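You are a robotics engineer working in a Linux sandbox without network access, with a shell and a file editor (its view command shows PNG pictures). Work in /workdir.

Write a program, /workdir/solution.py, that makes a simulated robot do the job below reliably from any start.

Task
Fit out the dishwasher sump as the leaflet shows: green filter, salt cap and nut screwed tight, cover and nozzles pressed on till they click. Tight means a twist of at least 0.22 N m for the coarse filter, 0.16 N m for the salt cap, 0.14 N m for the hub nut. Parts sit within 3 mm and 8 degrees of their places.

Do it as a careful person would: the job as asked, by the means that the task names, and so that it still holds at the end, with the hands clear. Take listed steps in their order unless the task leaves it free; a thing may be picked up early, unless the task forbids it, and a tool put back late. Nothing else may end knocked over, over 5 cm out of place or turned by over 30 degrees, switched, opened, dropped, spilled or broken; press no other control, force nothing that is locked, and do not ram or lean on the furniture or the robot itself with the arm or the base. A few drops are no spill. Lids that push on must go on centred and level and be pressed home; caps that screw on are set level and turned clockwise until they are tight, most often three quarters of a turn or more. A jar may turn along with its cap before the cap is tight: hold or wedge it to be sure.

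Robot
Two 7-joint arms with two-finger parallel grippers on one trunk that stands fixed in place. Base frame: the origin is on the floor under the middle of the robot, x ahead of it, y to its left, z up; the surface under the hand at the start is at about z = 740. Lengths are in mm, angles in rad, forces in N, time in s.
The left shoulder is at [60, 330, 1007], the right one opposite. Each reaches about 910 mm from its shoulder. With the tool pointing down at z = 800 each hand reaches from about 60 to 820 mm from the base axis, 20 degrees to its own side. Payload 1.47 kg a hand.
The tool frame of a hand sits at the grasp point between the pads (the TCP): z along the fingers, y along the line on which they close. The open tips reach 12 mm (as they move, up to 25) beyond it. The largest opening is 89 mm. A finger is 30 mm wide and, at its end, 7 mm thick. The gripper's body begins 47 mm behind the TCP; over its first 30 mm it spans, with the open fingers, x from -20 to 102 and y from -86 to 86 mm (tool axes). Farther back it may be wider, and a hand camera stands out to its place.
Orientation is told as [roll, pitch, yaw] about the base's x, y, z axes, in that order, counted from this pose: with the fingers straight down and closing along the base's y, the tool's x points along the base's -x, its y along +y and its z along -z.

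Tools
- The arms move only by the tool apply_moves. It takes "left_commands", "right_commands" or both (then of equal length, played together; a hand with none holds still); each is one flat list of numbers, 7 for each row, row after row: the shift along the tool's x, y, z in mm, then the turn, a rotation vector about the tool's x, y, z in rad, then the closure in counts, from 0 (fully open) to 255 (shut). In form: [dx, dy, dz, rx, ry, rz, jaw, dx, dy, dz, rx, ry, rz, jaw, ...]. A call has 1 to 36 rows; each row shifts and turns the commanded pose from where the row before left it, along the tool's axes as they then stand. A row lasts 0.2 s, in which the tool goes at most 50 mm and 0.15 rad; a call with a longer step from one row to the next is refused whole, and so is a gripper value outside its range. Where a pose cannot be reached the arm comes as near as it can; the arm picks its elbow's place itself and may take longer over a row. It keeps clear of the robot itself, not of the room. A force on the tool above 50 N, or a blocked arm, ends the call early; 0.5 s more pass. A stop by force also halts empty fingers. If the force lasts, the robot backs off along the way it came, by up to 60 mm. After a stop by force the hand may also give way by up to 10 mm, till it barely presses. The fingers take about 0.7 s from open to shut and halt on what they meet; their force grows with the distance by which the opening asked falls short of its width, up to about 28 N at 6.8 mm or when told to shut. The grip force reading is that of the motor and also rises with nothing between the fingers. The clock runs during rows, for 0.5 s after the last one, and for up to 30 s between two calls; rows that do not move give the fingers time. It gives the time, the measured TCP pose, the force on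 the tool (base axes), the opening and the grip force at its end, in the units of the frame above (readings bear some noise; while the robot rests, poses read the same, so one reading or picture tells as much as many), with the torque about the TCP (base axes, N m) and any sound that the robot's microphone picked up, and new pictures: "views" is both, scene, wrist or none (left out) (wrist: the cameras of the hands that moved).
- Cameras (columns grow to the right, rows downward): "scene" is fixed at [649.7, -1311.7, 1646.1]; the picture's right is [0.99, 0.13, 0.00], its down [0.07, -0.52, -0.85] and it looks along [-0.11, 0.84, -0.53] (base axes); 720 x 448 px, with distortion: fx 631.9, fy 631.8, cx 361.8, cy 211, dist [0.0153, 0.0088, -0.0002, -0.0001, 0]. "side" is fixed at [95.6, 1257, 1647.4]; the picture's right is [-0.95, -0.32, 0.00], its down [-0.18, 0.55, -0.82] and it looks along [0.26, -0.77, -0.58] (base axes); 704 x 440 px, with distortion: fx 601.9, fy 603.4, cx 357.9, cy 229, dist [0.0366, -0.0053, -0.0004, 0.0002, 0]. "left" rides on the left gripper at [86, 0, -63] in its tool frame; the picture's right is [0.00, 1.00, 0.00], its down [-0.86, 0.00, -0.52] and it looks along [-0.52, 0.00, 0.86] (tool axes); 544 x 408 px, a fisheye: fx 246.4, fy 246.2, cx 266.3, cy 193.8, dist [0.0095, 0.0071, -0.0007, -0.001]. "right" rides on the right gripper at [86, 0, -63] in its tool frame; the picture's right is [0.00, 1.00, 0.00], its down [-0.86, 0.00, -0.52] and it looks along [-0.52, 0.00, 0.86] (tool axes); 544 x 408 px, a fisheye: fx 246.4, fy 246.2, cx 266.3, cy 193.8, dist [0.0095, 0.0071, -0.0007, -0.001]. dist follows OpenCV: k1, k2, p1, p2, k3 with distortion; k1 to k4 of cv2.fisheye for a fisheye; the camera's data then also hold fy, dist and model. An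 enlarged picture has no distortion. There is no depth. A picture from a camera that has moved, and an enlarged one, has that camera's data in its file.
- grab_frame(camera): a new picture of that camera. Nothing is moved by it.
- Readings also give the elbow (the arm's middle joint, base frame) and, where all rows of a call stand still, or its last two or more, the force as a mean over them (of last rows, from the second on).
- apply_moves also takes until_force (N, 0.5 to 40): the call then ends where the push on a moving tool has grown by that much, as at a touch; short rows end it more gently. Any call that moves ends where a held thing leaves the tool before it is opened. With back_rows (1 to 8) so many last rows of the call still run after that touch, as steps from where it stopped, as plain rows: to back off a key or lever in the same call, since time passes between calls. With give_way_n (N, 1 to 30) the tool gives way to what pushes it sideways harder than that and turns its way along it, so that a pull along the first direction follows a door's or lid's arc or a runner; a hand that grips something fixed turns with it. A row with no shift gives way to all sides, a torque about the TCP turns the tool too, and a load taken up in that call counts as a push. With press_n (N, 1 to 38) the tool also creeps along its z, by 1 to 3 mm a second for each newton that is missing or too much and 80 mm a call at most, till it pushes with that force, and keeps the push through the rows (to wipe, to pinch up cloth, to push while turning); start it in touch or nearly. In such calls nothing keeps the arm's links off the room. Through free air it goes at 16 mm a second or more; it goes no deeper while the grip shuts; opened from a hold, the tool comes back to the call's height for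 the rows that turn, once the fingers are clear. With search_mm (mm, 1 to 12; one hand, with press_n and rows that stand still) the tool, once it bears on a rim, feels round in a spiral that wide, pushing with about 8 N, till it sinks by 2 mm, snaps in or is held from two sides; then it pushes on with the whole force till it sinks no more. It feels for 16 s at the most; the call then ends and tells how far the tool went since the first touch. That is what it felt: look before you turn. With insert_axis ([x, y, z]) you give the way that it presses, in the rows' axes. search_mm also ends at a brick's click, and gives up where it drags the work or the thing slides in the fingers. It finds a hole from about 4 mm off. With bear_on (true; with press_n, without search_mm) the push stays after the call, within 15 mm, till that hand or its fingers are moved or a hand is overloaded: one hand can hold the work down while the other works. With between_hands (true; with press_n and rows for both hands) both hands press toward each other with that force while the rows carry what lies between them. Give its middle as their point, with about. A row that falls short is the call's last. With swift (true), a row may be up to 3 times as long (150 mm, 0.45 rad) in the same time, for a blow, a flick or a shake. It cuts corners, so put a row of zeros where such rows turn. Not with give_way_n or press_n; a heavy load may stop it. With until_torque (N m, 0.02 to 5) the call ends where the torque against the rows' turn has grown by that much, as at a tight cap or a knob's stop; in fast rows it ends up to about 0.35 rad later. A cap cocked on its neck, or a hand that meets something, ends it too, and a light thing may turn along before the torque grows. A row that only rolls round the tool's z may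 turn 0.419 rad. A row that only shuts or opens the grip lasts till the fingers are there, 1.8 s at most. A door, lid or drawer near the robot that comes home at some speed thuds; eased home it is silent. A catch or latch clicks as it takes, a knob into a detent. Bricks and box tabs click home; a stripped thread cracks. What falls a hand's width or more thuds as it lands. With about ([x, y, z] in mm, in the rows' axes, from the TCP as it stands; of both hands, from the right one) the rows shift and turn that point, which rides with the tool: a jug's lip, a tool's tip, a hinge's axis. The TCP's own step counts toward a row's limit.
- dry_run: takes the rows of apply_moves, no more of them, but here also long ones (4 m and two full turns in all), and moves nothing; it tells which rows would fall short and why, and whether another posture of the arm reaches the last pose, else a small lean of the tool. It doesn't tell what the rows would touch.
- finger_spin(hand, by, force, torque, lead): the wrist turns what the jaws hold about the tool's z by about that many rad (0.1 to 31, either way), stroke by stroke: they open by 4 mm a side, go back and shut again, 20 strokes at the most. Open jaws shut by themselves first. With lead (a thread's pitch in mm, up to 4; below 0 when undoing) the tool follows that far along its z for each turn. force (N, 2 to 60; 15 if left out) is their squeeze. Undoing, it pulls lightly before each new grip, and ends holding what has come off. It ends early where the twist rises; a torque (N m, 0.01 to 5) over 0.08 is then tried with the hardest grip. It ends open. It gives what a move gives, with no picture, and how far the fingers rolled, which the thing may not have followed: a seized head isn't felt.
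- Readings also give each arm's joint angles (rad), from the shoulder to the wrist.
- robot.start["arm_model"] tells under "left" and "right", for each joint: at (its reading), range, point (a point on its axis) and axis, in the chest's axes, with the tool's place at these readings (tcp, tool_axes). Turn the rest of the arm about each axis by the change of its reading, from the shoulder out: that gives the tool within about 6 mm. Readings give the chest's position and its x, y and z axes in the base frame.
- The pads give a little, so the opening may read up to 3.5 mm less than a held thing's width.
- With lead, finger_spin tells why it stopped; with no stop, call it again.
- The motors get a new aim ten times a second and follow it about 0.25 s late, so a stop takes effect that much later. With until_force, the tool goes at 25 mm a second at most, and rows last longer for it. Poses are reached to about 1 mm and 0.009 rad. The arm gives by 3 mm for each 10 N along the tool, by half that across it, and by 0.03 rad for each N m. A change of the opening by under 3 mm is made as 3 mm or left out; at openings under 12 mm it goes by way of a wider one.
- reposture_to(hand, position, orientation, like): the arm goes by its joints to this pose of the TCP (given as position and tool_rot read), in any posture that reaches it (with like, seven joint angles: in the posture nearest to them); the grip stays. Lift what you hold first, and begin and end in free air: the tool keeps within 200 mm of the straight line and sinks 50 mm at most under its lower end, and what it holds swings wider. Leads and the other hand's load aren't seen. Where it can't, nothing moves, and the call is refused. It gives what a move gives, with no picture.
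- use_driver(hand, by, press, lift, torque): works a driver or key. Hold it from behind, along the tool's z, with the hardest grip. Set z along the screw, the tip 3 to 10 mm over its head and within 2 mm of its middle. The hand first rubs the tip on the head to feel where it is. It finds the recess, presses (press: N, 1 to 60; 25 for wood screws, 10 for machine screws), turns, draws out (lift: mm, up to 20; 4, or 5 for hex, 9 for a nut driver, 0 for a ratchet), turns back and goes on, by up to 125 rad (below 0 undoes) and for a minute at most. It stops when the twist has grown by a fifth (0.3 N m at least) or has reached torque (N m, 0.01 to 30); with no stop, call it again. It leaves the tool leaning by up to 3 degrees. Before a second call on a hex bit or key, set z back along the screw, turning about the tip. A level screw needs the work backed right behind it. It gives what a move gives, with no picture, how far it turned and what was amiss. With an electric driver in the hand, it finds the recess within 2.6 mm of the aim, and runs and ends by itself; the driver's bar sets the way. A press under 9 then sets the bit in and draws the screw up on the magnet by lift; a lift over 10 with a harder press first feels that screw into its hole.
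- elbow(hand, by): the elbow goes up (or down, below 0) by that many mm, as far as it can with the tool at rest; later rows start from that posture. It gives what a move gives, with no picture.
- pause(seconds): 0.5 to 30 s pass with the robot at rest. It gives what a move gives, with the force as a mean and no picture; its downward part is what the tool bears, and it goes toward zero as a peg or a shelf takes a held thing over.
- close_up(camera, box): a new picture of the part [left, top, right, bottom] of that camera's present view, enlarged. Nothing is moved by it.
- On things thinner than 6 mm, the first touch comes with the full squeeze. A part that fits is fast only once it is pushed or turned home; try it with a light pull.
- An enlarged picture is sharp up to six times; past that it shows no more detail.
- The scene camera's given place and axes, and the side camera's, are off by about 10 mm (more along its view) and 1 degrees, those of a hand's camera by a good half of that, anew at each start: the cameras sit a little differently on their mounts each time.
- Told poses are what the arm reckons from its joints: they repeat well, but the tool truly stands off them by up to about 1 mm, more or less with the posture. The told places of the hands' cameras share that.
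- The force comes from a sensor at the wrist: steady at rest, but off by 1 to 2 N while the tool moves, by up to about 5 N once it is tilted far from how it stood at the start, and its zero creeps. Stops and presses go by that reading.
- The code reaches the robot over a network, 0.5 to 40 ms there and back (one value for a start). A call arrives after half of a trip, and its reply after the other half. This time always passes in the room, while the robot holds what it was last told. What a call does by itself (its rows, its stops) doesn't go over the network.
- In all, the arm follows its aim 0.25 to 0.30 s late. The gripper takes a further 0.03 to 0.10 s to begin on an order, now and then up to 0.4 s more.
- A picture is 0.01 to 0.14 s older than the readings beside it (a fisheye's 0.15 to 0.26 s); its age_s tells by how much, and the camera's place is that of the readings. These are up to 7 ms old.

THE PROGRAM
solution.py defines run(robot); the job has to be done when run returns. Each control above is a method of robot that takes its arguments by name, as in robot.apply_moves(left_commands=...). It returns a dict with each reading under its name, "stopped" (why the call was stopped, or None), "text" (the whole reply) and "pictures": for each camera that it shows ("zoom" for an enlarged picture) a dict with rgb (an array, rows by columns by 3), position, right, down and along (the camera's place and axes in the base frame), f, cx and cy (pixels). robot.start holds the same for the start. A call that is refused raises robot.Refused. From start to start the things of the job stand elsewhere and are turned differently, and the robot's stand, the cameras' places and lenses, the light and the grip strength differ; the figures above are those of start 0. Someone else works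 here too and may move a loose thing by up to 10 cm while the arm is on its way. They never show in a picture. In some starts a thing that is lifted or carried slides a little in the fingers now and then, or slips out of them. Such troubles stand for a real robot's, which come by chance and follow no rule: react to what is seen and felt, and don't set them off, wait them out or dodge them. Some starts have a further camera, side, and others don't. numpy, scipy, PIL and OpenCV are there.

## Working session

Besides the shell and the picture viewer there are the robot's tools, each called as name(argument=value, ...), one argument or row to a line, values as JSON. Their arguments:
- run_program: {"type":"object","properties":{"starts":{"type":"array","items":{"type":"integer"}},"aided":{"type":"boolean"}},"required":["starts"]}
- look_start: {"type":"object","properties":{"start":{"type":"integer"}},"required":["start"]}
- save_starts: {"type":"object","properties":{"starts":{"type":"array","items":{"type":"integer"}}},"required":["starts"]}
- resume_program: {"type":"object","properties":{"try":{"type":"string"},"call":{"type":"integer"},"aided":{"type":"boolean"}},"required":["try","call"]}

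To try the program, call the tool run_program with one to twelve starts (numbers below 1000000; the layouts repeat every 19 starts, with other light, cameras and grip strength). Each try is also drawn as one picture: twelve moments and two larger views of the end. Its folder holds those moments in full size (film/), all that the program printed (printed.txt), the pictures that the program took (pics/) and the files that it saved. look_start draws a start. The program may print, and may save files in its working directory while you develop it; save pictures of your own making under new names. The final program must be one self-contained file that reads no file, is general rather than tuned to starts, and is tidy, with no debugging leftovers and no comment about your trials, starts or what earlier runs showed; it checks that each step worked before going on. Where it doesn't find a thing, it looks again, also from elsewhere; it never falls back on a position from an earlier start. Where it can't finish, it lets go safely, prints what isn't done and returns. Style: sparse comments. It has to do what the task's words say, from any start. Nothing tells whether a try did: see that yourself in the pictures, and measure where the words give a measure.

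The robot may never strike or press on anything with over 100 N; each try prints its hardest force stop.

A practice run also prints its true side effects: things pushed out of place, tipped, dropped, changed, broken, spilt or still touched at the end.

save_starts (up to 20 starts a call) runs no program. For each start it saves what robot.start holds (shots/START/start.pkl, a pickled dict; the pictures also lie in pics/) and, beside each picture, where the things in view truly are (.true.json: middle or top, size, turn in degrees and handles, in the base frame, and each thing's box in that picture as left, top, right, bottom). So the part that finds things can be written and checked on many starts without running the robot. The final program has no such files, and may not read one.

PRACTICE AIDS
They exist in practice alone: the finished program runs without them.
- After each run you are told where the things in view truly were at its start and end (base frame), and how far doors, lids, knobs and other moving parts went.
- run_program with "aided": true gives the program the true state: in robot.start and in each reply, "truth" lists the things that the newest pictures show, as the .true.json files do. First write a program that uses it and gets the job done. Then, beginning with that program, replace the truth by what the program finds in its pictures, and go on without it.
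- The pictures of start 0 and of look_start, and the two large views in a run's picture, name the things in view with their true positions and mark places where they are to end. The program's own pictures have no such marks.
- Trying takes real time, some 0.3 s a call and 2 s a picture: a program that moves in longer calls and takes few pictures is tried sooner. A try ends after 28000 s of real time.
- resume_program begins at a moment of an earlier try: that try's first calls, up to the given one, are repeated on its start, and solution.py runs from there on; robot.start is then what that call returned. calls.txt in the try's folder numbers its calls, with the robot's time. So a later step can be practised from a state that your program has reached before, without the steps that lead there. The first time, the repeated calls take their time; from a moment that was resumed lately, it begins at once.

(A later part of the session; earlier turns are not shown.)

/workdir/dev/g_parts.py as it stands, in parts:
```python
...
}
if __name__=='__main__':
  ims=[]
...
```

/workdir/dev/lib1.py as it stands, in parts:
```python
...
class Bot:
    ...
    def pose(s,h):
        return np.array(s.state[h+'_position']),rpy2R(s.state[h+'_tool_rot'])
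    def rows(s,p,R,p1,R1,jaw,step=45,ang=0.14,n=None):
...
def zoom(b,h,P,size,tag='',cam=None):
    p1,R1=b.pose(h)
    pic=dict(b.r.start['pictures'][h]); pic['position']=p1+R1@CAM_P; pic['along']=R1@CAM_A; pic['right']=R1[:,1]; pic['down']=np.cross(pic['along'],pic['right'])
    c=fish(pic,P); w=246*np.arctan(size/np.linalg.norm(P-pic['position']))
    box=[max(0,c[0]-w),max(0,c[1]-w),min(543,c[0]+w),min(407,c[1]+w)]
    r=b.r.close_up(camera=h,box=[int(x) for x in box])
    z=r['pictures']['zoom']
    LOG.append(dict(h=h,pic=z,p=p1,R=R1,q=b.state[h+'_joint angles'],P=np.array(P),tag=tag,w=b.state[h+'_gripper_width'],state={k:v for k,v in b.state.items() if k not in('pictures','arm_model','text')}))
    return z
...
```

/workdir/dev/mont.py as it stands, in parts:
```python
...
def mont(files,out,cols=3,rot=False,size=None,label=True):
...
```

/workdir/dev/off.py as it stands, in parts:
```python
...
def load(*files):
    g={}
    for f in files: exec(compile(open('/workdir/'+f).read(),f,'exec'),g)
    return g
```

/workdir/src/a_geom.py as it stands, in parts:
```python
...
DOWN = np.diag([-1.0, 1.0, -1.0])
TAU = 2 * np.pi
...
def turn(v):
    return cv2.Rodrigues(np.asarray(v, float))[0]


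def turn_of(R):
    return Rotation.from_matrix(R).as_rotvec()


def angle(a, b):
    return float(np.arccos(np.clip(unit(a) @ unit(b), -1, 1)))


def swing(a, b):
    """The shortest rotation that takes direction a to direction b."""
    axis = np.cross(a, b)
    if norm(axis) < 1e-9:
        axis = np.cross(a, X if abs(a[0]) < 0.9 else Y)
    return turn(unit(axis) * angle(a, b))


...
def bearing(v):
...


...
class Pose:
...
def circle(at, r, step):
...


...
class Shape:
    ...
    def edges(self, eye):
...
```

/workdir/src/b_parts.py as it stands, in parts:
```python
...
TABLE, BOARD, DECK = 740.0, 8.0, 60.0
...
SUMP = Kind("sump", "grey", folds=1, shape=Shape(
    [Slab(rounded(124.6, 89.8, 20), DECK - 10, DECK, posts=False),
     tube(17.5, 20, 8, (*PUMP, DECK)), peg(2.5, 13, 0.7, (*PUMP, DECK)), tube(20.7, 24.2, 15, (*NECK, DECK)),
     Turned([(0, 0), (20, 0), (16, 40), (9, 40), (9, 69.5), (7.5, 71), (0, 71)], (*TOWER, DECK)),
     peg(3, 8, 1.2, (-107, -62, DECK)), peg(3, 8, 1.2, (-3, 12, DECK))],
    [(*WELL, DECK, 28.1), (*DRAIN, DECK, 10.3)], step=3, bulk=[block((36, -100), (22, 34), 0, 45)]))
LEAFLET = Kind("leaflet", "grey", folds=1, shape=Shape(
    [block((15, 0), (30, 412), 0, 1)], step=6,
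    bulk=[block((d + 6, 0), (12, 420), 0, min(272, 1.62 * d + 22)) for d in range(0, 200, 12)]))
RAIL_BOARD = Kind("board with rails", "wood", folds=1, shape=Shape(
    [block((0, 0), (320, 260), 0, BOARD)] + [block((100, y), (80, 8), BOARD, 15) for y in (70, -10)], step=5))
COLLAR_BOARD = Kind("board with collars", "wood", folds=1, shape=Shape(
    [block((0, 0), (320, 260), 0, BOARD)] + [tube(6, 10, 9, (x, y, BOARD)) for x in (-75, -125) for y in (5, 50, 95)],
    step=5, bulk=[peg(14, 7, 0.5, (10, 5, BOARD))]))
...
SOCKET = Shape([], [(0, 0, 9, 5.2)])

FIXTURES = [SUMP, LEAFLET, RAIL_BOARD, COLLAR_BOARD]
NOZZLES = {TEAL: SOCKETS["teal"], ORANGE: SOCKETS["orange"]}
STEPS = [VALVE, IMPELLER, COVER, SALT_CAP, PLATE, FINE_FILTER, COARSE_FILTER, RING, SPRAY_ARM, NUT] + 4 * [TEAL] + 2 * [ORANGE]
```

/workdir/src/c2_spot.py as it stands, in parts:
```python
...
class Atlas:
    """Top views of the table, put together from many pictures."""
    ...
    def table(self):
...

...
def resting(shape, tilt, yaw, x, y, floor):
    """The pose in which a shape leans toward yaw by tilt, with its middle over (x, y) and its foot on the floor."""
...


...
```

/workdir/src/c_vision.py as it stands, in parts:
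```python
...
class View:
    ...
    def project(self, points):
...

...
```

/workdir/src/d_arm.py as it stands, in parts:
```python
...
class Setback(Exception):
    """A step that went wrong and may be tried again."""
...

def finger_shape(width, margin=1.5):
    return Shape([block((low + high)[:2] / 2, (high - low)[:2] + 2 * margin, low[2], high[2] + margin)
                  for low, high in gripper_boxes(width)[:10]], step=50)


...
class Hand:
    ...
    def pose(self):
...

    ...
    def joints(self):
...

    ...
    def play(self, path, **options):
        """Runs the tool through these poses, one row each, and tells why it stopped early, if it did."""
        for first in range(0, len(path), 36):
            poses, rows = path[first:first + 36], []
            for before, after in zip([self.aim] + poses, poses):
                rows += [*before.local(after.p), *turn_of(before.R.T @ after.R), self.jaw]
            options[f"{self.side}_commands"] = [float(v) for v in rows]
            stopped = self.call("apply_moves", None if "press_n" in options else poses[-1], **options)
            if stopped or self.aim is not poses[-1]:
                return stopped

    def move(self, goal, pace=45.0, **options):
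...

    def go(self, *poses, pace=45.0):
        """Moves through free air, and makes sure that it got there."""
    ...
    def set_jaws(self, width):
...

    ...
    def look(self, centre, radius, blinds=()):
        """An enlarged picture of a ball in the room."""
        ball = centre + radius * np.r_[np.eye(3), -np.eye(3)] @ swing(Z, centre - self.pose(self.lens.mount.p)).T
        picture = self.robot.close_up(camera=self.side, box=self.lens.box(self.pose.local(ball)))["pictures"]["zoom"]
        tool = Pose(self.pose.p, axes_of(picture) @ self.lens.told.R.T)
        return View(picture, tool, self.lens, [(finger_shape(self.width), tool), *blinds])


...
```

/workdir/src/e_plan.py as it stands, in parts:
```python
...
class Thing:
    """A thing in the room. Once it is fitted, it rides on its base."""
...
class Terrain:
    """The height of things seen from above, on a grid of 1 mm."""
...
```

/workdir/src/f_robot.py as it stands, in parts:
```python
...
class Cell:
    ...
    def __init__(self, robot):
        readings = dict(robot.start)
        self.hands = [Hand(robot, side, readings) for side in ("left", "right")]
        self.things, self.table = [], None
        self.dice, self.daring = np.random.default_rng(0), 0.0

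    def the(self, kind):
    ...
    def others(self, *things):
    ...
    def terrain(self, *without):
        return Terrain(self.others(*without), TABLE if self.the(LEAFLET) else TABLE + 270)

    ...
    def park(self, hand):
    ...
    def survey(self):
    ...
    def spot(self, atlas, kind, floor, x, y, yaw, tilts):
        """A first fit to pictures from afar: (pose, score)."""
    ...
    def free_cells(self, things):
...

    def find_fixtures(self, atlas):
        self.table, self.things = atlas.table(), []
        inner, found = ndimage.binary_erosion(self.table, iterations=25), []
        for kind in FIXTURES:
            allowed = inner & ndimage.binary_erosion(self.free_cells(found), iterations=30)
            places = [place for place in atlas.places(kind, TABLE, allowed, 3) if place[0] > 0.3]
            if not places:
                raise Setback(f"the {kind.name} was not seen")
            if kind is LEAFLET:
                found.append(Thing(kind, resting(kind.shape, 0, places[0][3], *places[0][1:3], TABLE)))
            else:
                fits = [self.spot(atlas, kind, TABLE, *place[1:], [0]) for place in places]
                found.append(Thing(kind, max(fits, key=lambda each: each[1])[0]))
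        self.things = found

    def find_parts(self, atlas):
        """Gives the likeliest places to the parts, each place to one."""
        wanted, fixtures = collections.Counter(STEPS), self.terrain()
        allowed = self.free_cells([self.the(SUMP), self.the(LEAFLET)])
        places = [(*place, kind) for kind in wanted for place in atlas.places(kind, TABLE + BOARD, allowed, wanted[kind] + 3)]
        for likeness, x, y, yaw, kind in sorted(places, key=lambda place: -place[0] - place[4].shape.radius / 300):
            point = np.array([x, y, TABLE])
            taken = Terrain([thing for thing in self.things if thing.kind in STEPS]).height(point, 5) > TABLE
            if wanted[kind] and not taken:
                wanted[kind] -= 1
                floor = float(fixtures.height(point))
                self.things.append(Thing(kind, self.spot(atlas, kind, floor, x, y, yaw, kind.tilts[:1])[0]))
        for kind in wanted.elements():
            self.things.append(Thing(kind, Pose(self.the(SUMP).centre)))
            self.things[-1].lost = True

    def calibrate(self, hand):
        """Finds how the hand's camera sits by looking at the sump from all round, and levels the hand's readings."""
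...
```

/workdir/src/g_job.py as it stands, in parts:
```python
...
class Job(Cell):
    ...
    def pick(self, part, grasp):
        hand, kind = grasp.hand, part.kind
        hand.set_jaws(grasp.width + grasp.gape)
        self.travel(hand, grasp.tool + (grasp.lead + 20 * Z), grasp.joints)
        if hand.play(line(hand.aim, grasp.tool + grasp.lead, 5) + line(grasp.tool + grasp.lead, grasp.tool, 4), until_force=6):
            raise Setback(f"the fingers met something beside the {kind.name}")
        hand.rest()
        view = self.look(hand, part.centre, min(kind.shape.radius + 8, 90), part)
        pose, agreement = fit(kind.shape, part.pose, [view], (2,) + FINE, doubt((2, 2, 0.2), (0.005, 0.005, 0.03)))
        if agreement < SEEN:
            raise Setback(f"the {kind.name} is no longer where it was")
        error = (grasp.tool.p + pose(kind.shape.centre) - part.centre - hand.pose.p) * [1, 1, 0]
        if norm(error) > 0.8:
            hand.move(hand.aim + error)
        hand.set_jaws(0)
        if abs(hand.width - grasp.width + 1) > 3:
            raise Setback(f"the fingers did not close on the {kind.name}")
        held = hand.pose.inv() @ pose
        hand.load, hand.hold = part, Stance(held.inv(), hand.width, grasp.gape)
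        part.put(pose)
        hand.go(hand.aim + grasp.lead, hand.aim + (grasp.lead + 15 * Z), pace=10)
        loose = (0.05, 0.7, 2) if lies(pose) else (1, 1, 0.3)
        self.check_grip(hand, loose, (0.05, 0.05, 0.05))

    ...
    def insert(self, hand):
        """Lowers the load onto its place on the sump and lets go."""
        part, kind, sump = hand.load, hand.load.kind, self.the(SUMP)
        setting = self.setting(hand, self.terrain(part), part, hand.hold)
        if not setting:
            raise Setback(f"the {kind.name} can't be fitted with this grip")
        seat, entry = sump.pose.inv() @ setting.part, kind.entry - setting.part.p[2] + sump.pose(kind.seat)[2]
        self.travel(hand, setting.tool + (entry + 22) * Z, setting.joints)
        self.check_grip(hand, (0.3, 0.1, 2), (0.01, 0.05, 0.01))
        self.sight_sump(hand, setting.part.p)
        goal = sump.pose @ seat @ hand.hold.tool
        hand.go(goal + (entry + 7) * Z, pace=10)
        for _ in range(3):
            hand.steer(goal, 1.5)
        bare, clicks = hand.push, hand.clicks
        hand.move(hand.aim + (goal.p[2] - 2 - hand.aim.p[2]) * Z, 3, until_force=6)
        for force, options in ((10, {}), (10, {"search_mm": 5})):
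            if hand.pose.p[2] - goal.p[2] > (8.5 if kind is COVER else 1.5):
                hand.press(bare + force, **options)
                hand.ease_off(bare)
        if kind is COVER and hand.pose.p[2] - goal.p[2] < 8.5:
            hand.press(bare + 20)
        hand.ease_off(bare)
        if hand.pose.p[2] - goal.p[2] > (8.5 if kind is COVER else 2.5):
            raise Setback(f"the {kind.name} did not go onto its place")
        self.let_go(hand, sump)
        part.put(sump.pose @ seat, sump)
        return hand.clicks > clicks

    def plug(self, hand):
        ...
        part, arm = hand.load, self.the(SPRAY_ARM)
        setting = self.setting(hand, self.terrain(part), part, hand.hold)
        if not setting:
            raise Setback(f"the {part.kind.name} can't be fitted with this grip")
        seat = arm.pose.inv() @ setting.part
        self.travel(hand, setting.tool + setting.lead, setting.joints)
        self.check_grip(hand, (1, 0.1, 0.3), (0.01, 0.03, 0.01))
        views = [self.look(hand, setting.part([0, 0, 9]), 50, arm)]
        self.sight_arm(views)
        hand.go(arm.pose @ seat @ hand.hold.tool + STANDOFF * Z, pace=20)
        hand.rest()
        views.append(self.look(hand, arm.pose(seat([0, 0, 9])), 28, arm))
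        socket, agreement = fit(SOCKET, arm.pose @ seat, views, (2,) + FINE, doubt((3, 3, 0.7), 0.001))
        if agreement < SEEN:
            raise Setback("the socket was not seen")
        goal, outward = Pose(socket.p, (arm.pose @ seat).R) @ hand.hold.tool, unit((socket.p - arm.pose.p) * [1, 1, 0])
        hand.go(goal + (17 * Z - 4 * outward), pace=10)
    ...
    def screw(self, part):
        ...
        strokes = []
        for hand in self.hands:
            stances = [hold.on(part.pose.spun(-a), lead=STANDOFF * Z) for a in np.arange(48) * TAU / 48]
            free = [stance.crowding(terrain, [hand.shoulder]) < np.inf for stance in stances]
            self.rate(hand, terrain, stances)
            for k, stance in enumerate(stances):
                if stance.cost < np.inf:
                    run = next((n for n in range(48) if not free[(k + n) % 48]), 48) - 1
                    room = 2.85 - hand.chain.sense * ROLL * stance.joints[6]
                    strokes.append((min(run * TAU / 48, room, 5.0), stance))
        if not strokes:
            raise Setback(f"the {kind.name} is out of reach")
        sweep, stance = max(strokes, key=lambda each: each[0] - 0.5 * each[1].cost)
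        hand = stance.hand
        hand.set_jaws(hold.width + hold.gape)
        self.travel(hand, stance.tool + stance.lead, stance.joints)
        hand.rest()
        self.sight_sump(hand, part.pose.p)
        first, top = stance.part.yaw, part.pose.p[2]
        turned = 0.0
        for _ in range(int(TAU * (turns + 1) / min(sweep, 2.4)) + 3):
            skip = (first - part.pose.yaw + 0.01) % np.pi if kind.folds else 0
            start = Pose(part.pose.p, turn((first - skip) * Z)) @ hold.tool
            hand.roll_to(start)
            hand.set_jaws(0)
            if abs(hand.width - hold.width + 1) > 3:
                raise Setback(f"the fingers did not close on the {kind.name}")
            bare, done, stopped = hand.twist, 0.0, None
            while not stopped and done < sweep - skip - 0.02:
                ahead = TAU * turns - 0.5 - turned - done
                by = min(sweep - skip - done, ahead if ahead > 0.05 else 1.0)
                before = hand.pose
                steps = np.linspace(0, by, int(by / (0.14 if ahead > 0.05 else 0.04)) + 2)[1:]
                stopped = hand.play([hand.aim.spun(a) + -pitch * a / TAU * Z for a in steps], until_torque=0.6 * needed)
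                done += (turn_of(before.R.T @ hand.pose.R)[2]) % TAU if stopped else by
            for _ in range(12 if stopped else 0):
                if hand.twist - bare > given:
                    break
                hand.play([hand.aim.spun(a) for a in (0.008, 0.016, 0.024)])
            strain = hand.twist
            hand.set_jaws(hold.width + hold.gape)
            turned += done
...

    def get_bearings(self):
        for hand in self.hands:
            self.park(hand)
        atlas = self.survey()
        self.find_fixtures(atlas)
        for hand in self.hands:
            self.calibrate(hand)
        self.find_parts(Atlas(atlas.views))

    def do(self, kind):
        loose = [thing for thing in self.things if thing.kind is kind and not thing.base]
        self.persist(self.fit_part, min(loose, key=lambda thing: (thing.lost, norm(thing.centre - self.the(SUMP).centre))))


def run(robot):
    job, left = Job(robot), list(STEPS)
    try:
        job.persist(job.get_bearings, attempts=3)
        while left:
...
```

```bash
cd /workdir && ls runs/035_start0/pics | head -5; df -h /workdir | tail -1; python3 - <<'E'
p='/workdir/src/g_job.py'; s=open(p).read()
s=s.replace("hand.chain.sense * ROLL * stance.joints[6]","hand.chain.sense * stance.joints[6]")
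old=s[s.index("        first, top = stance.part.yaw"):s.index("            hand.set_jaws(0)\n            if abs(hand.width - hold.width + 1)")]
new='''        first, top = stance.part.yaw, part.pose.p[2]

        def grip_at(a):
            return Pose(part.pose.p, turn((first - a) * Z)) @ hold.tool

        if hand.move(grip_at(0), 4, until_force=6):
            raise Setback(f"the fingers met the {kind.name}")
        turned = skip = done = 0.0
        for _ in range(int(TAU * (turns + 1) / min(sweep, 1.8)) + 3):
            now, skip = skip + done, (first - part.pose.yaw + 0.02) % np.pi - 0.02 if kind.folds else 0
            hand.go(*(grip_at(a) for a in np.linspace(now, skip, int(abs(now - skip) / 0.13) + 2)[1:]))
'''
s=s.replace(old,new)
open(p,'w').write(s)
E
cat > dev/hook.py <<'E'


# ---- development logging (not part of the final program)
import pickle, sys, os, time, json, traceback
np.set_printoptions(precision=2, suppress=True, linewidth=220)
KINDS = {k.name: k for k in FIXTURES + STEPS}
SHAPE_NAME = {id(k.shape): k.name for k in FIXTURES + STEPS}; SHAPE_NAME[id(SOCKET)] = 'socket'
DEV = dict(calls=0, pics=0, views=[], fits=[], t0=time.process_time(), rd={})
def log(*a):
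    with open('log.txt', 'a') as f: print('%4d %6.1f' % (DEV['calls'], DEV['rd'].get('time', 0)), *a, file=f)
def ps(p): return '%s tilt %.1f>%.0f yaw %.1f' % (p.p, np.degrees(angle(p.axis, Z)), np.degrees(bearing(p.axis)), np.degrees(p.yaw))
def raw(p): return p.p.copy(), p.R.copy()
class Proxy:
    def __init__(s, robot): s.r = robot; s.start = robot.start; s.Refused = robot.Refused
    def __getattr__(s, name):
        def f(**kw):
            DEV['calls'] += 1
            try: r = getattr(s.r, name)(**kw)
            except s.r.Refused as e:
                log('   REFUSED', name, e); raise
            if name == 'close_up': return r
            DEV['rd'] = r
            side = kw.get('hand') or ('left' if 'left_commands' in kw else 'right' if 'right_commands' in kw else None)
            extra = [l for l in r['text'].split('\n') if not l.startswith(('time', 'left_', 'right_', 'chest'))]
            if side:
                opt = {k: (round(v, 2) if isinstance(v, float) else v) for k, v in kw.items() if k in ('until_force', 'until_torque', 'press_n', 'search_mm')}
                log('      .', side[0], name[:5], len(kw.get(side + '_commands', [])) // 7, opt or '', np.array(r[side + '_position']), 'F', np.array(r[side + '_ft_force']),
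                    'Tz', r[side + '_torque'][2], 'w', r[side + '_gripper_width'], ' / '.join(extra)[:200])
            elif extra: log('      .', name, ' / '.join(extra)[:200])
            return r
        return f
_look = Hand.look
def _look2(self, centre, radius, blinds=()):
    v = _look(self, centre, radius, blinds); v.n = len(DEV['views'])
    cv2.imwrite('v%03d.jpg' % v.n, v.rgb[:, :, ::-1], [cv2.IMWRITE_JPEG_QUALITY, 97, cv2.IMWRITE_JPEG_SAMPLING_FACTOR, cv2.IMWRITE_JPEG_SAMPLING_FACTOR_444])
    DEV['views'].append(dict(side=self.side, f=v.f, centre=v.centre, tool=raw(v.tool), mount=raw(self.lens.mount), told=raw(self.lens.told), width=self.width, call=DEV['calls'],
                             by=[f.name for f in traceback.extract_stack()[-6:-1]], blinds=[(SHAPE_NAME[id(s)], raw(p)) for s, p in blinds]))
    return v
Hand.look = _look2
def note_fit(by, name, start, pose, score, views):
    DEV['fits'].append(dict(by=by, name=name, start=raw(start), pose=raw(pose), score=score, views=[v.n for v in views], call=DEV['calls']))
    c = KINDS[name].shape.centre if name in KINDS else 0 * Z
    log('    fit#%d' % (len(DEV['fits']) - 1), by, name, 'v', [v.n for v in views], 'score %.2f' % score, ps(pose), 'moved', pose(c) - start(c), np.degrees(turn_of(pose.R @ start.R.T)))
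_fit = fit
def fit(shape, pose, views, *a, **k):
    r = _fit(shape, pose, views, *a, **k); by = sys._getframe(1).f_code.co_name
    if by in ('<genexpr>', '<listcomp>'): by = sys._getframe(2).f_code.co_name
    if by not in ('scored',) and (by != 'sight_arm' or r[1] > 0.3): note_fit(by, SHAPE_NAME[id(shape)], pose, r[0], r[1], views)
    return r
_best_fit = best_fit
def best_fit(kind, poses, views, *a):
    r = _best_fit(kind, poses, views, *a); note_fit(sys._getframe(1).f_code.co_name, kind.name, poses[0], r[0], r[1], views); return r
def show(x):
    if isinstance(x, Thing): return x.kind.name
    if isinstance(x, Hand): return x.side
    if isinstance(x, Kind): return x.name
    if isinstance(x, Stance): return '<%s cost %.1f %s w %.0f+%.0f q %s>' % (x.hand and x.hand.side, x.cost, ps(Pose(x.tool.p, x.tool.R @ DOWN.T)), x.width, x.gape, x.joints)
    if isinstance(x, tuple): return ' '.join(show(y) for y in x)
    if isinstance(x, (bool, np.bool_, float)) or x is None: return str(x)
    return ''
def trace(name):
    f = getattr(Job, name)
    def g(self, *a, **k):
        log('>', name, show(a)); t = time.process_time()
        try: r = f(self, *a, **k)
        except Setback as e:
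            log('  ! SETBACK in', name, e); raise
        if r is not None or time.process_time() - t > 3: log('<', name, show(r), 'cpu %.1f' % (time.process_time() - t))
        return r
    setattr(Job, name, g)
for _n in 'survey find_fixtures find_parts calibrate study search settings detour pick put_down insert plug sits screw square recover'.split(): trace(_n)
def dump(job):
    T = job.things
    state = dict(call=DEV['calls'], table=job.table, things=[(t.kind.name, raw(t.place), T.index(t.base) if t.base else None, t.lost) for t in T],
                 hands=[(raw(h.lens.told), raw(h.lens.mount), h.offset, h.jaw) for h in job.hands])
    DEV.setdefault('states', []).append(state)
    flush()
def flush():
    pickle.dump({k: DEV.get(k) for k in ('views', 'fits', 'states', 'start')}, open('dev.pkl', 'wb'))
_do = Job.do
def _do2(self, kind):
    dump(self); log('=====', kind.name, 'cpu %.0f' % (time.process_time() - DEV['t0']))
    if len(DEV['states']) > CONFIG.get('steps', 99): raise Setback('dev stop')
    _do(self, kind)
Job.do = _do2
CONFIG = json.load(open('/workdir/dev/config.json'))
_run = run
def run(robot):
    robot = Proxy(robot)
    if 'resume' in CONFIG and robot.start.get('time', 0) > 1:
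        old = pickle.load(open('/workdir/runs/%s/dev.pkl' % CONFIG['resume'][0], 'rb'))
        state = [s for s in old['states'] if s['call'] == CONFIG['resume'][1]][0]
        now = robot.start; robot.start = old['start']; DEV['calls'] = state['call']
        init = Job.__init__
        def init2(self, robot):
            init(self, robot); self.hands[0].readings.update(now); self.table = state['table']
            self.things = [Thing(KINDS[n], Pose(*p)) for n, p, _, _ in state['things']]
            for t, (_, _, b, lost) in zip(self.things, state['things']): t.base, t.lost = None if b is None else self.things[b], lost
            for h, (told, mount, offset, jaw) in zip(self.hands, state['hands']):
                h.lens.told, h.lens.mount, h.offset, h.jaw = Pose(*told), Pose(*mount), offset, jaw; h.aim = h.pose
            self.skip = sum(t.base is not None for t in self.things)
        Job.__init__ = init2; Job.get_bearings = lambda self: None
        def do3(self, kind):
            self.skip -= 1
            if self.skip < 0: _do2(self, kind)
        Job.do = do3
    DEV['start'] = robot.start
    try: _run(robot)
    except Exception:
        log(traceback.format_exc()); print(traceback.format_exc()[-1500:])
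    finally:
        flush(); log('END cpu %.0f' % (time.process_time() - DEV['t0']))
E
cat > mk.sh <<'E'
#!/bin/sh
# mk.sh [final] : builds solution.py
cd /workdir
if [ "$1" = final ]; then ./build.sh src/[a-g]_*.py.none 2>/dev/null; fi
F="src/a_geom.py src/b_parts.py src/c_vision.py src/c2_spot.py src/d_arm.py src/e_plan.py src/f_robot.py src/g_job.py"
if [ "$1" = final ]; then ./build.sh $F; else ./build.sh $F dev/hook.py; fi
E
sed -i '/py.none/d' mk.sh; chmod +x mk.sh; echo '{"steps": 0}' > dev/config.json; ./mk.sh
```

```text
548_zoom.json
548_zoom.png
551_zoom.json
551_zoom.png
564_zoom.json
/dev/vda        252G  2.6G   79G   4% /
1804 solution.py
```

run_program(
  starts=[0],
)

```text
start 0: the program ran to its end; ended at 193 s after 124 calls; force stops 0; side effects: none; picture: runs/040_start0/film.png
truly, at the start (base frame, mm): dishwasher sump middle [515.0, 110.0, 805.0], turned -90.0 degrees; pump impeller middle [676.0, 383.0, 758.0], turned 147.0 degrees; check valve middle [649.0, 221.0, 754.0], turned 51.0 degrees; sieve plate middle [626.0, 493.0, 764.0], turned -82.0 degrees; fine filter middle [508.0, 548.0, 778.0], turned -13.0 degrees; bearing ring middle [524.0, -235.0, 757.0], turned -94.0 degrees; spare spray arm middle [539.0, -348.0, 756.0], turned 16.0 degrees; pump cover middle [529.0, 288.0, 757.0], turned 19.0 degrees; coarse filter middle [499.0, 429.0, 778.0], turned -89.0 degrees; salt cap middle [351.0, 430.0, 756.0], turned 144.0 degrees; hub nut middle [650.0, -142.0, 756.0], turned -112.0 degrees; orange nozzle middle [352.0, -96.0, 749.0], turned 29.0 degrees; teal nozzle middle [444.0, -60.0, 749.0], turned 103.0 degrees; teal nozzle middle [526.0, -45.0, 749.0], turned -3.0 degrees; teal nozzle middle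 [498.0, -159.0, 757.0], turned -150.0 degrees; teal nozzle middle [378.0, -37.0, 749.0], turned 153.0 degrees
truly, at the end (base frame, mm): dishwasher sump middle [515.0, 110.0, 805.0], turned -90.0 degrees; pump impeller middle [676.0, 383.0, 758.0], turned 147.0 degrees; check valve middle [649.0, 221.0, 754.0], turned 51.0 degrees; sieve plate middle [626.0, 493.0, 764.0], turned -82.0 degrees; fine filter middle [508.0, 548.0, 778.0], turned -13.0 degrees; bearing ring middle [524.0, -235.0, 757.0], turned -94.0 degrees; spare spray arm middle [539.0, -348.0, 756.0], turned 16.0 degrees; pump cover middle [529.0, 288.0, 757.0], turned 19.0 degrees; coarse filter middle [499.0, 429.0, 778.0], turned -89.0 degrees; salt cap middle [351.0, 430.0, 756.0], turned 144.0 degrees; hub nut middle [650.0, -142.0, 756.0], turned -112.0 degrees; orange nozzle middle [352.0, -96.0, 749.0], turned 29.0 degrees; teal nozzle middle [444.0, -60.0, 749.0], turned 103.0 degrees; teal nozzle middle [526.0, -45.0, 749.0], turned -3.0 degrees; teal nozzle middle [498.0, -159.0, 757.0], turned -150.0 degrees; teal nozzle middle [378.0, -37.0, 749.0], turned 153.0 degrees
Gave up: dev stop. Not done: check valve, impeller, pump cover, salt cap, sieve plate, fine filter, coarse filter, bearing ring, spray arm, hub nut, teal nozzle, teal nozzle, teal nozzle, teal nozzle, orange nozzle, orange nozzle.
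```

```bash
cd /workdir && grep -v '      \. ' runs/040_start0/log.txt | cut -c1-200; cat > dev/ov.py <<'E'
"""ov.py run out [-c cols] [-s size] items... ; item = fit number (all its views) or vN (bare view) or fN:k"""
import sys; from off import *; import cv2; from mont import mont
SRC=('src/a_geom.py','src/b_parts.py','src/c_vision.py','src/c2_spot.py','src/d_arm.py','src/e_plan.py','src/f_robot.py','src/g_job.py')
g=load(*SRC); Pose=g['Pose']
KINDS={k.name:k for k in g['FIXTURES']+g['STEPS']}; SH={n:k.shape for n,k in KINDS.items()}; SH['socket']=g['SOCKET']
class Run:
    def __init__(s,name):
        s.dir=sorted(glob.glob('/workdir/runs/'+name+'*'))[-1]; s.__dict__.update(pickle.load(open(s.dir+'/dev.pkl','rb'))); s.cache={}
    def view(s,n,lens=None):
        m=s.views[n]
        class L: mount=Pose(*m['mount']); told=Pose(*m['told'])
        tool=Pose(*m['tool'])
        v=g['View'](dict(f=m['f'],cx=m['centre'][0],cy=m['centre'][1],rgb=cv2.imread(s.dir+'/v%03d.jpg'%n)[:,:,::-1]),tool,lens or L,[(g['finger_shape'](m['width']),tool)]+[(SH[a],Pose(*p)) for a,p in m['blinds']])
        v.n=n; v.side=m['side']; return v
def draw(v,items,text=''):
    im=v.rgb[:,:,::-1].copy()
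    for shape,pose in items:
        P,_=v.edges(shape,pose)
        for u in v.project(pose(P)): cv2.circle(im,tuple(int(x) for x in u*16),12,(255,0,255),-1,cv2.LINE_AA,4)
    im=cv2.rotate(im,cv2.ROTATE_180)
    cv2.putText(im,text,(3,14),0,0.5,(0,0,0),3);cv2.putText(im,text,(3,14),0,0.5,(0,255,255),1)
    return im
if __name__=='__main__':
    a=sys.argv[1:]; r=Run(a[0]); out=a[1]; a=a[2:]; kw=dict(cols=4)
    while a[0].startswith('-'):
        kw[{'-c':'cols','-s':'size'}[a[0]]]=int(a[1]); a=a[2:]
    ims=[]
    for it in a:
        if it[0]=='v':
            lo,_,hi=it[1:].partition('-'); ims+=[draw(r.view(n),[],'v%d'%n) for n in range(int(lo),int(hi or lo)+1)]
        else:
            f=r.fits[int(it.split(':')[0])]; vs=f['views'] if ':' not in it else [f['views'][int(it.split(':')[1])]]
            ims+=[draw(r.view(n),[(SH[f['name']],Pose(*f['pose']))],'#%s %s v%d %.2f'%(it,f['by'],n,f['score'])) for n in vs]
    mont(ims,out,label=False,**kw)
E
./py dev/ov.py 040 /tmp/a.png -c 6 -s 250 v0-29
```

```text
   3    7.0 > survey 
  79   86.9 < survey  cpu 3.8
  79   86.9 > find_fixtures 
  79   86.9     fit#0 spot sump v [7, 8] score 0.69 [523.83 114.89 739.61] tilt 1.0>-99 yaw -89.8 moved [-0.41 -0.63 -0.41] [ -0.22  -1.51 179.07]
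  79   86.9     fit#1 spot sump v [17] score 0.28 [819.26 -89.51 737.94] tilt 0.9>96 yaw 171.1 moved [ 1.11 -0.04 -2.08] [-0.93 -0.09  0.32]
  79   86.9     fit#2 spot sump v [14, 10, 13] score 0.14 [ 430.   -410.68  740.8 ] tilt 1.5>1 yaw 0.1 moved [0.42 1.36 0.77] [-0.03  1.53  0.06]
  79   86.9     fit#3 spot board with rails v [13, 16, 12] score 0.65 [ 513.85 -237.52  741.21] tilt 0.9>176 yaw 176.3 moved [-0.27  0.49  1.21] [-0.07 -0.91 -0.39]
  79   86.9     fit#4 spot board with rails v [1, 4, 3] score 0.56 [512.6  437.96 742.23] tilt 2.4>-90 yaw 1.6 moved [-1.41 -2.36  2.22] [ 2.42 -0.01 -0.08]
  79   86.9     fit#5 spot board with rails v [15, 14, 13] score 0.16 [ 348.03 -221.12  741.67] tilt 2.2>53 yaw -6.8 moved [-1.8  -2.89  1.66] [  -2.15   -2.72 -178.38]
  79   86.9     fit#6 spot board with collars v [1, 4, 3] score 0.38 [512.54 437.85 741.7 ] tilt 2.5>-87 yaw 1.5 moved [-1.44 -0.53  1.7 ] [  -0.13    3.96 -178.4 ]
  79   86.9 < find_fixtures None cpu 20.4
  79   86.9 > calibrate left
 101  135.9     fit#7 calibrate sump v [18, 19, 20, 21, 22, 23] score 0.71 [526.84 111.34 743.6 ] tilt 0.8>-102 yaw -90.0 moved [ 3.   -3.24  4.  ] [-0.2  -0.01 -0.21]
 101  135.9     fit#8 calibrate sump v [18, 19, 20, 21, 22, 23] score 0.61 [527.94 110.96 738.82] tilt 0.2>-98 yaw -90.0 moved [ 1.3   0.52 -4.78] [-0.57  0.13  0.02]
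 101  135.9 > calibrate right
 122  169.8     fit#9 calibrate sump v [24, 25, 26, 27, 28, 29] score 0.80 [527.49 110.15 738.34] tilt 0.2>-127 yaw -89.6 moved [-0.67 -1.1  -1.66] [ 0.18 -0.14  0.4 ]
 122  169.8     fit#10 calibrate sump v [24, 25, 26, 27, 28, 29] score 0.69 [527.   110.3  739.65] tilt 0.1>-121 yaw -89.8 moved [-0.38  0.26  1.31] [-0.07  0.07 -0.17]
 122  169.8 > find_parts 
 122  169.8     fit#11 spot spray arm v [13, 12] score 1.59 [ 538.43 -347.4   747.33] tilt 2.6>-75 yaw 15.9 moved [ 0.53  0.24 -2.4 ] [ 2.53  0.68 -0.17]
 122  169.8     fit#12 spot salt cap v [0, 5, 4] score 1.71 [353.01 430.85 746.43] tilt 13.5>180 yaw 92.2 moved [-1.1   0.87  6.18] [-10.93 -10.39  91.79]
 122  169.8     fit#13 spot hub nut v [17, 16, 12] score 1.33 [ 651.98 -142.72  746.14] tilt 8.7>178 yaw 179.8 moved [ 0.76 -0.68 -5.21] [-13.59   0.39 179.24]
 122  169.8     fit#14 spot coarse filter v [1, 4, 5] score 1.57 [497.3  429.94 745.97] tilt 2.3>11 yaw 91.9 moved [-1.52  0.2  -3.44] [ 1.46  2.11 91.86]
 122  169.8     fit#15 spot pump cover v [4, 3] score 1.60 [528.65 291.41 743.  ] tilt 12.5>-73 yaw 0.2 moved [-2.55  0.84  2.71] [11.9   3.68 -0.23]
 122  169.8     fit#16 spot sieve plate v [2, 1] score 1.54 [626.46 494.55 753.85] tilt 0.4>-125 yaw 97.6 moved [ 0.43 -1.5   1.8 ] [ 0.31 -0.2  -2.15]
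 122  169.8     fit#17 spot fine filter v [1] score 1.09 [507.29 549.7  747.71] tilt 1.4>-36 yaw 4.3 moved [-0.1  -0.73 -6.99] [0.87 1.11 4.3 ]
 122  169.8     fit#18 spot bearing ring v [13, 16, 12] score 1.28 [ 523.48 -235.66  755.48] tilt 3.7>-19 yaw 3.6 moved [-0.36  0.29  6.11] [1.31 3.48 3.58]
 122  169.8     fit#19 spot check valve v [3, 4, 8] score 1.71 [649.15 221.78 738.54] tilt 2.8>26 yaw -104.9 moved [ 1.77 -1.91 -1.47] [  -3.22    0.66 -104.92]
 122  169.8     fit#20 spot teal nozzle v [16, 13] score 1.45 [ 500.32 -169.94  757.03] tilt 92.6>103 yaw -162.5 moved [-0.18 -1.24 -1.32] [19.18 28.76 99.78]
 122  169.8     fit#21 spot impeller v [3, 2, 4] score 1.36 [676.67 384.91 747.2 ] tilt 1.1>-142 yaw 27.5 moved [0.53 0.8  7.2 ] [ 0.45 -1.   27.51]
 122  169.8     fit#22 spot teal nozzle v [16, 15] score 1.61 [433.5  -62.24 749.54] tilt 90.7>13 yaw 105.4 moved [-1.78  0.23  0.4 ] [16.21  2.57 12.75]
 122  169.8     fit#23 spot orange nozzle v [15, 16] score 1.59 [347.29 -86.06 749.86] tilt 93.2>-62 yaw -170.9 moved [-1.54  2.26  0.25] [ -6.45   7.72 -61.5 ]
 122  169.8     fit#24 spot teal nozzle v [15, 6, 16] score 1.51 [373.58 -47.43 749.8 ] tilt 92.7>62 yaw -127.9 moved [-1.3   0.29  0.28] [-1.03  2.68 62.17]
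 122  169.8     fit#25 spot teal nozzle v [16, 7, 17] score 1.26 [523.17 -34.16 747.27] tilt 96.5>-79 yaw 134.2 moved [-0.79  3.1  -2.97] [  0.92   8.31 -78.83]
 122  169.8     fit#26 spot orange nozzle v [6, 15] score 1.45 [332.19  25.78 745.47] tilt 86.3>157 yaw 114.5 moved [ 0.11 -1.86 -2.81] [  4.15  -5.64 156.33]
 122  169.8 < find_parts None cpu 16.4
 122  169.8 ===== check valve cpu 45
 124  192.6 END cpu 45
```

View /tmp/a.png

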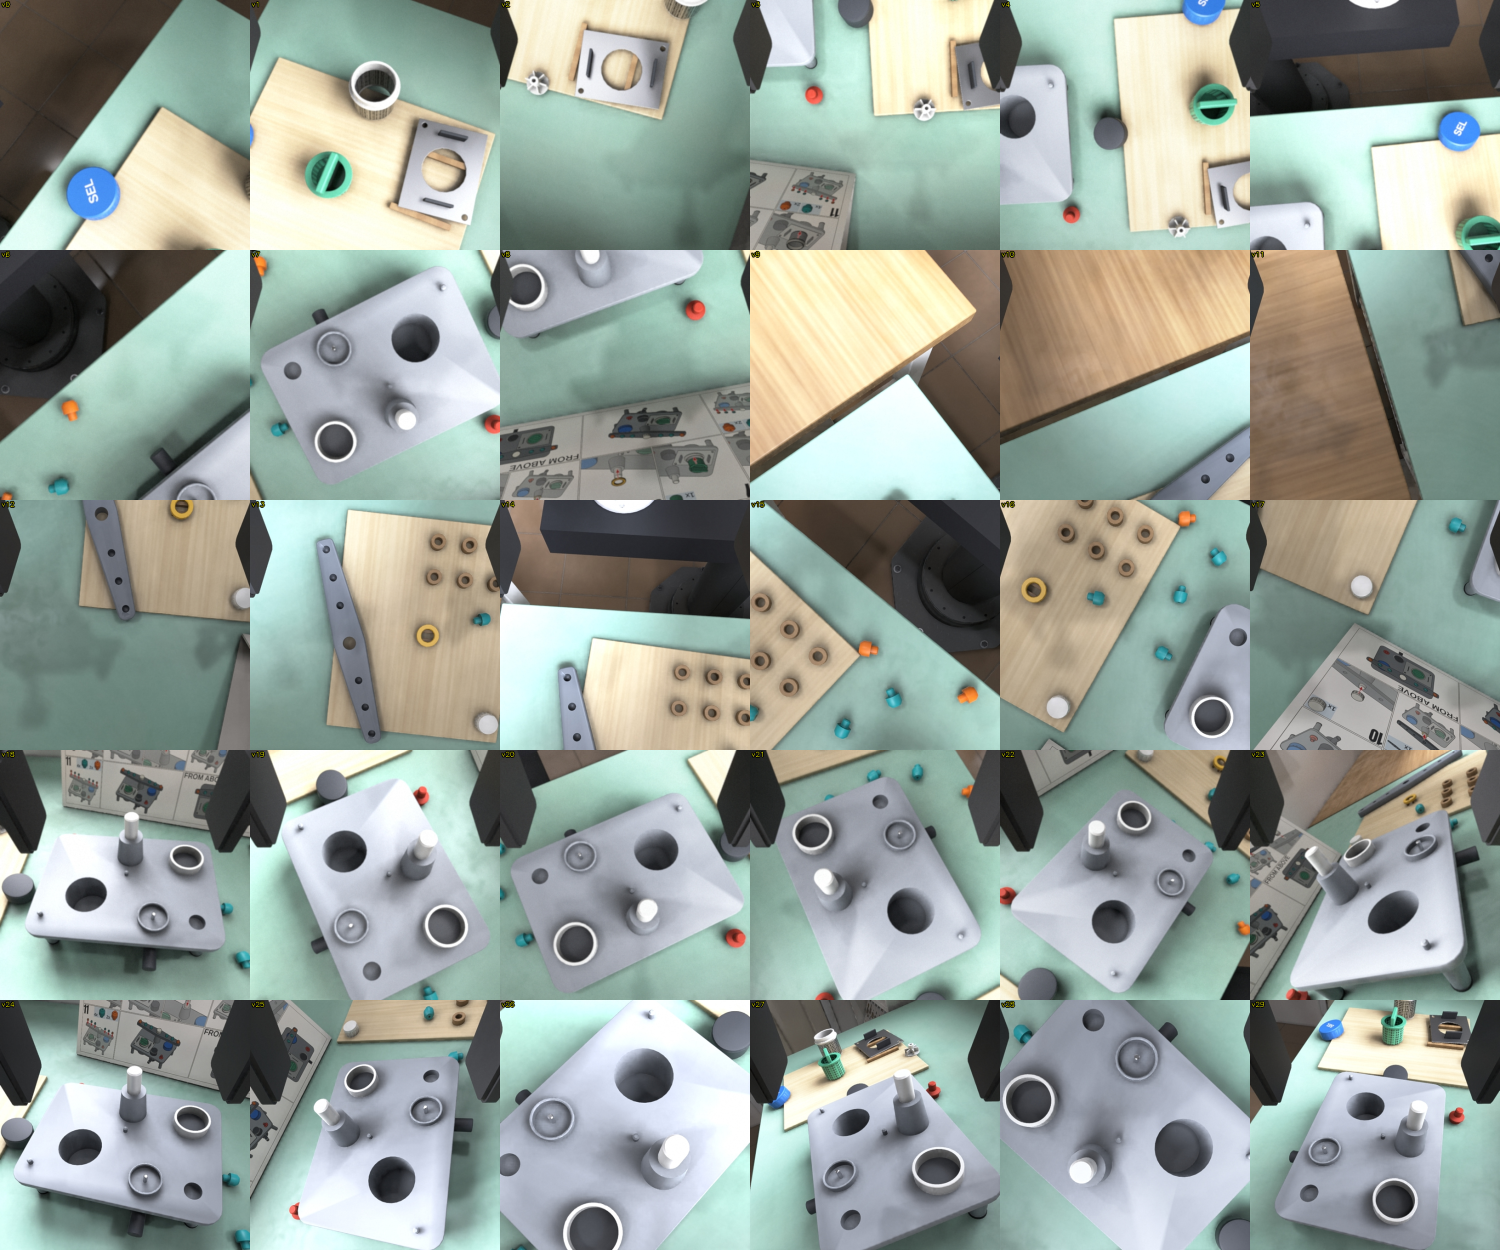

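```bash
cd /workdir && python3 - <<'E'
p='/workdir/src/b_parts.py'; s=open(p).read()
s=s.replace("FIXTURES = [SUMP, LEAFLET, RAIL_BOARD, COLLAR_BOARD]","FIXTURES = [SUMP, LEAFLET, COLLAR_BOARD, RAIL_BOARD]"); open(p,'w').write(s)
p='/workdir/src/d_arm.py'; s=open(p).read()
s=s.replace("""        ball = centre + radius * np.r_[np.eye(3), -np.eye(3)] @ swing(Z, centre - self.pose(self.lens.mount.p)).T
""","""        ball = centre + circle(0 * Z, radius, radius)[0] @ swing(Z, centre - self.pose(self.lens.mount.p)).T
"""); open(p,'w').write(s)
p='/workdir/src/f_robot.py'; s=open(p).read()
s=s.replace("self.things, self.table = [], None","self.things, self.table, self.unknown = [], None, TABLE + 270")
s=s.replace("TABLE if self.the(LEAFLET) else TABLE + 270)","self.unknown)")
a=s.index("    def find_fixtures"); b=s.index("    def find_parts")
s=s[:a]+'''    def find_fixture(self, atlas, kind):
        allowed = ndimage.binary_erosion(self.free_cells(self.others()), iterations=28)
        places = [place for place in atlas.places(kind, TABLE, allowed, 3) if place[0] > 0.3]
        if not places:
            raise Setback(f"the {kind.name} was not seen")
        if kind is LEAFLET:
            return resting(kind.shape, 0, places[0][3], *places[0][1:3], TABLE)
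        pose, _ = max((self.spot(atlas, kind, TABLE, *place[1:], [0]) for place in places), key=lambda each: each[1])
        return Pose([*pose.p[:2], TABLE], turn(pose.yaw * Z))

'''+s[b:]
s=s.replace("wanted, fixtures = collections.Counter(STEPS), self.terrain()","wanted, fixtures = collections.Counter(STEPS), Terrain(self.things)")
open(p,'w').write(s)
p='/workdir/src/g_job.py'; s=open(p).read()
a=s.index("    def get_bearings"); b=s.index("    def do(")
s=s[:a]+'''    def get_bearings(self):
        self.things, self.unknown = [], TABLE + 270
        for hand in self.hands:
            self.park(hand)
        atlas = self.survey()
        self.table = atlas.table()
        for kind in FIXTURES[:2]:
            self.things.append(Thing(kind, self.find_fixture(atlas, kind)))
        self.unknown = TABLE + 75
        for hand in self.hands:
            self.calibrate(hand)
        atlas = Atlas(atlas.views)
        for kind in FIXTURES[2:]:
            self.things.append(Thing(kind, self.find_fixture(atlas, kind)))
        self.find_parts(atlas)
        self.unknown = TABLE

'''+s[b:]
open(p,'w').write(s)
p='/workdir/dev/hook.py'; s=open(p).read()
s=s.replace("find_fixtures ","find_fixture ").replace("self.table = state['table']","self.table = state['table']; self.unknown = TABLE")
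s=s.replace("    if isinstance(x, Kind): return x.name\n","    if isinstance(x, Kind): return x.name\n    if isinstance(x, Pose): return ps(x)\n")
open(p,'w').write(s)
E
echo '{}' > dev/config.json; ./mk.sh
```

```text
1808 solution.py
```

run_program(
  starts=[0],
)

```text
start 0: the program ran to its end; ended at 2327 s after 1590 calls; force stops 0; side effects: sump jet is still touched; picture: runs/041_start0/film.png
truly, at the start (base frame, mm): dishwasher sump middle [515.0, 110.0, 805.0], turned -90.0 degrees; pump impeller middle [676.0, 383.0, 758.0], turned 147.0 degrees; check valve middle [649.0, 221.0, 754.0], turned 51.0 degrees; sieve plate middle [626.0, 493.0, 764.0], turned -82.0 degrees; fine filter middle [508.0, 548.0, 778.0], turned -13.0 degrees; bearing ring middle [524.0, -235.0, 757.0], turned -94.0 degrees; spare spray arm middle [539.0, -348.0, 756.0], turned 16.0 degrees; pump cover middle [529.0, 288.0, 757.0], turned 19.0 degrees; coarse filter middle [499.0, 429.0, 778.0], turned -89.0 degrees; salt cap middle [351.0, 430.0, 756.0], turned 144.0 degrees; hub nut middle [650.0, -142.0, 756.0], turned -112.0 degrees; orange nozzle middle [352.0, -96.0, 749.0], turned 29.0 degrees; teal nozzle middle [444.0, -60.0, 749.0], turned 103.0 degrees; teal nozzle middle [526.0, -45.0, 749.0], turned -3.0 degrees; teal nozzle middle [498.0, -159.0, 757.0], turned -150.0 degrees; teal nozzle middle [378.0, -37.0, 749.0], turned 153.0 degrees
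truly, at the end (base frame, mm): dishwasher sump middle [514.0, 110.0, 805.0], turned -91.0 degrees; pump impeller middle [470.0, 75.0, 810.0], turned 109.0 degrees; check valve middle [469.0, 19.0, 804.0], turned 21.0 degrees; sieve plate middle [501.0, 166.0, 809.0], turned -91.0 degrees; fine filter middle [502.0, 165.0, 784.0], turned -122.0 degrees; bearing ring middle [574.0, 110.0, 842.0], turned -57.0 degrees; spare spray arm middle [573.0, 110.0, 853.0], turned 88.0 degrees; pump cover middle [470.0, 75.0, 814.0], turned 15.0 degrees; coarse filter middle [502.0, 166.0, 804.0], turned -98.0 degrees; salt cap middle [566.0, 27.0, 809.0], turned -131.0 degrees; hub nut middle [574.0, 109.0, 870.0], turned 96.0 degrees; orange nozzle middle [352.0, -96.0, 749.0], turned 29.0 degrees; teal nozzle middle [571.0, 55.0, 863.0], turned 39.0 degrees; teal nozzle middle [576.0, 165.0, 863.0], turned 160.0 degrees; teal nozzle middle [257.0, 536.0, 1036.0], turned -50.0 degrees; teal nozzle middle [378.0, -37.0, 749.0], turned 153.0 degrees
Setback: the pump cover is not home.
Setback: the fine filter was not found.
Setback: the fine filter was not found.
Setback: the fine filter was not found.
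Setback: the fine filter was not found.
Setback: the fine filter was not found.
Setback: the teal nozzle is not home.
Setback: the teal nozzle did not find its socket.
Setback: the teal nozzle did not find its socket.
Setback: the teal nozzle is not home.
Setback: the teal nozzle is not home.
Setback: the socket was not seen.
Gave up: the socket was not seen. Not done: teal nozzle, teal nozzle, teal nozzle, orange nozzle, orange nozzle.
```

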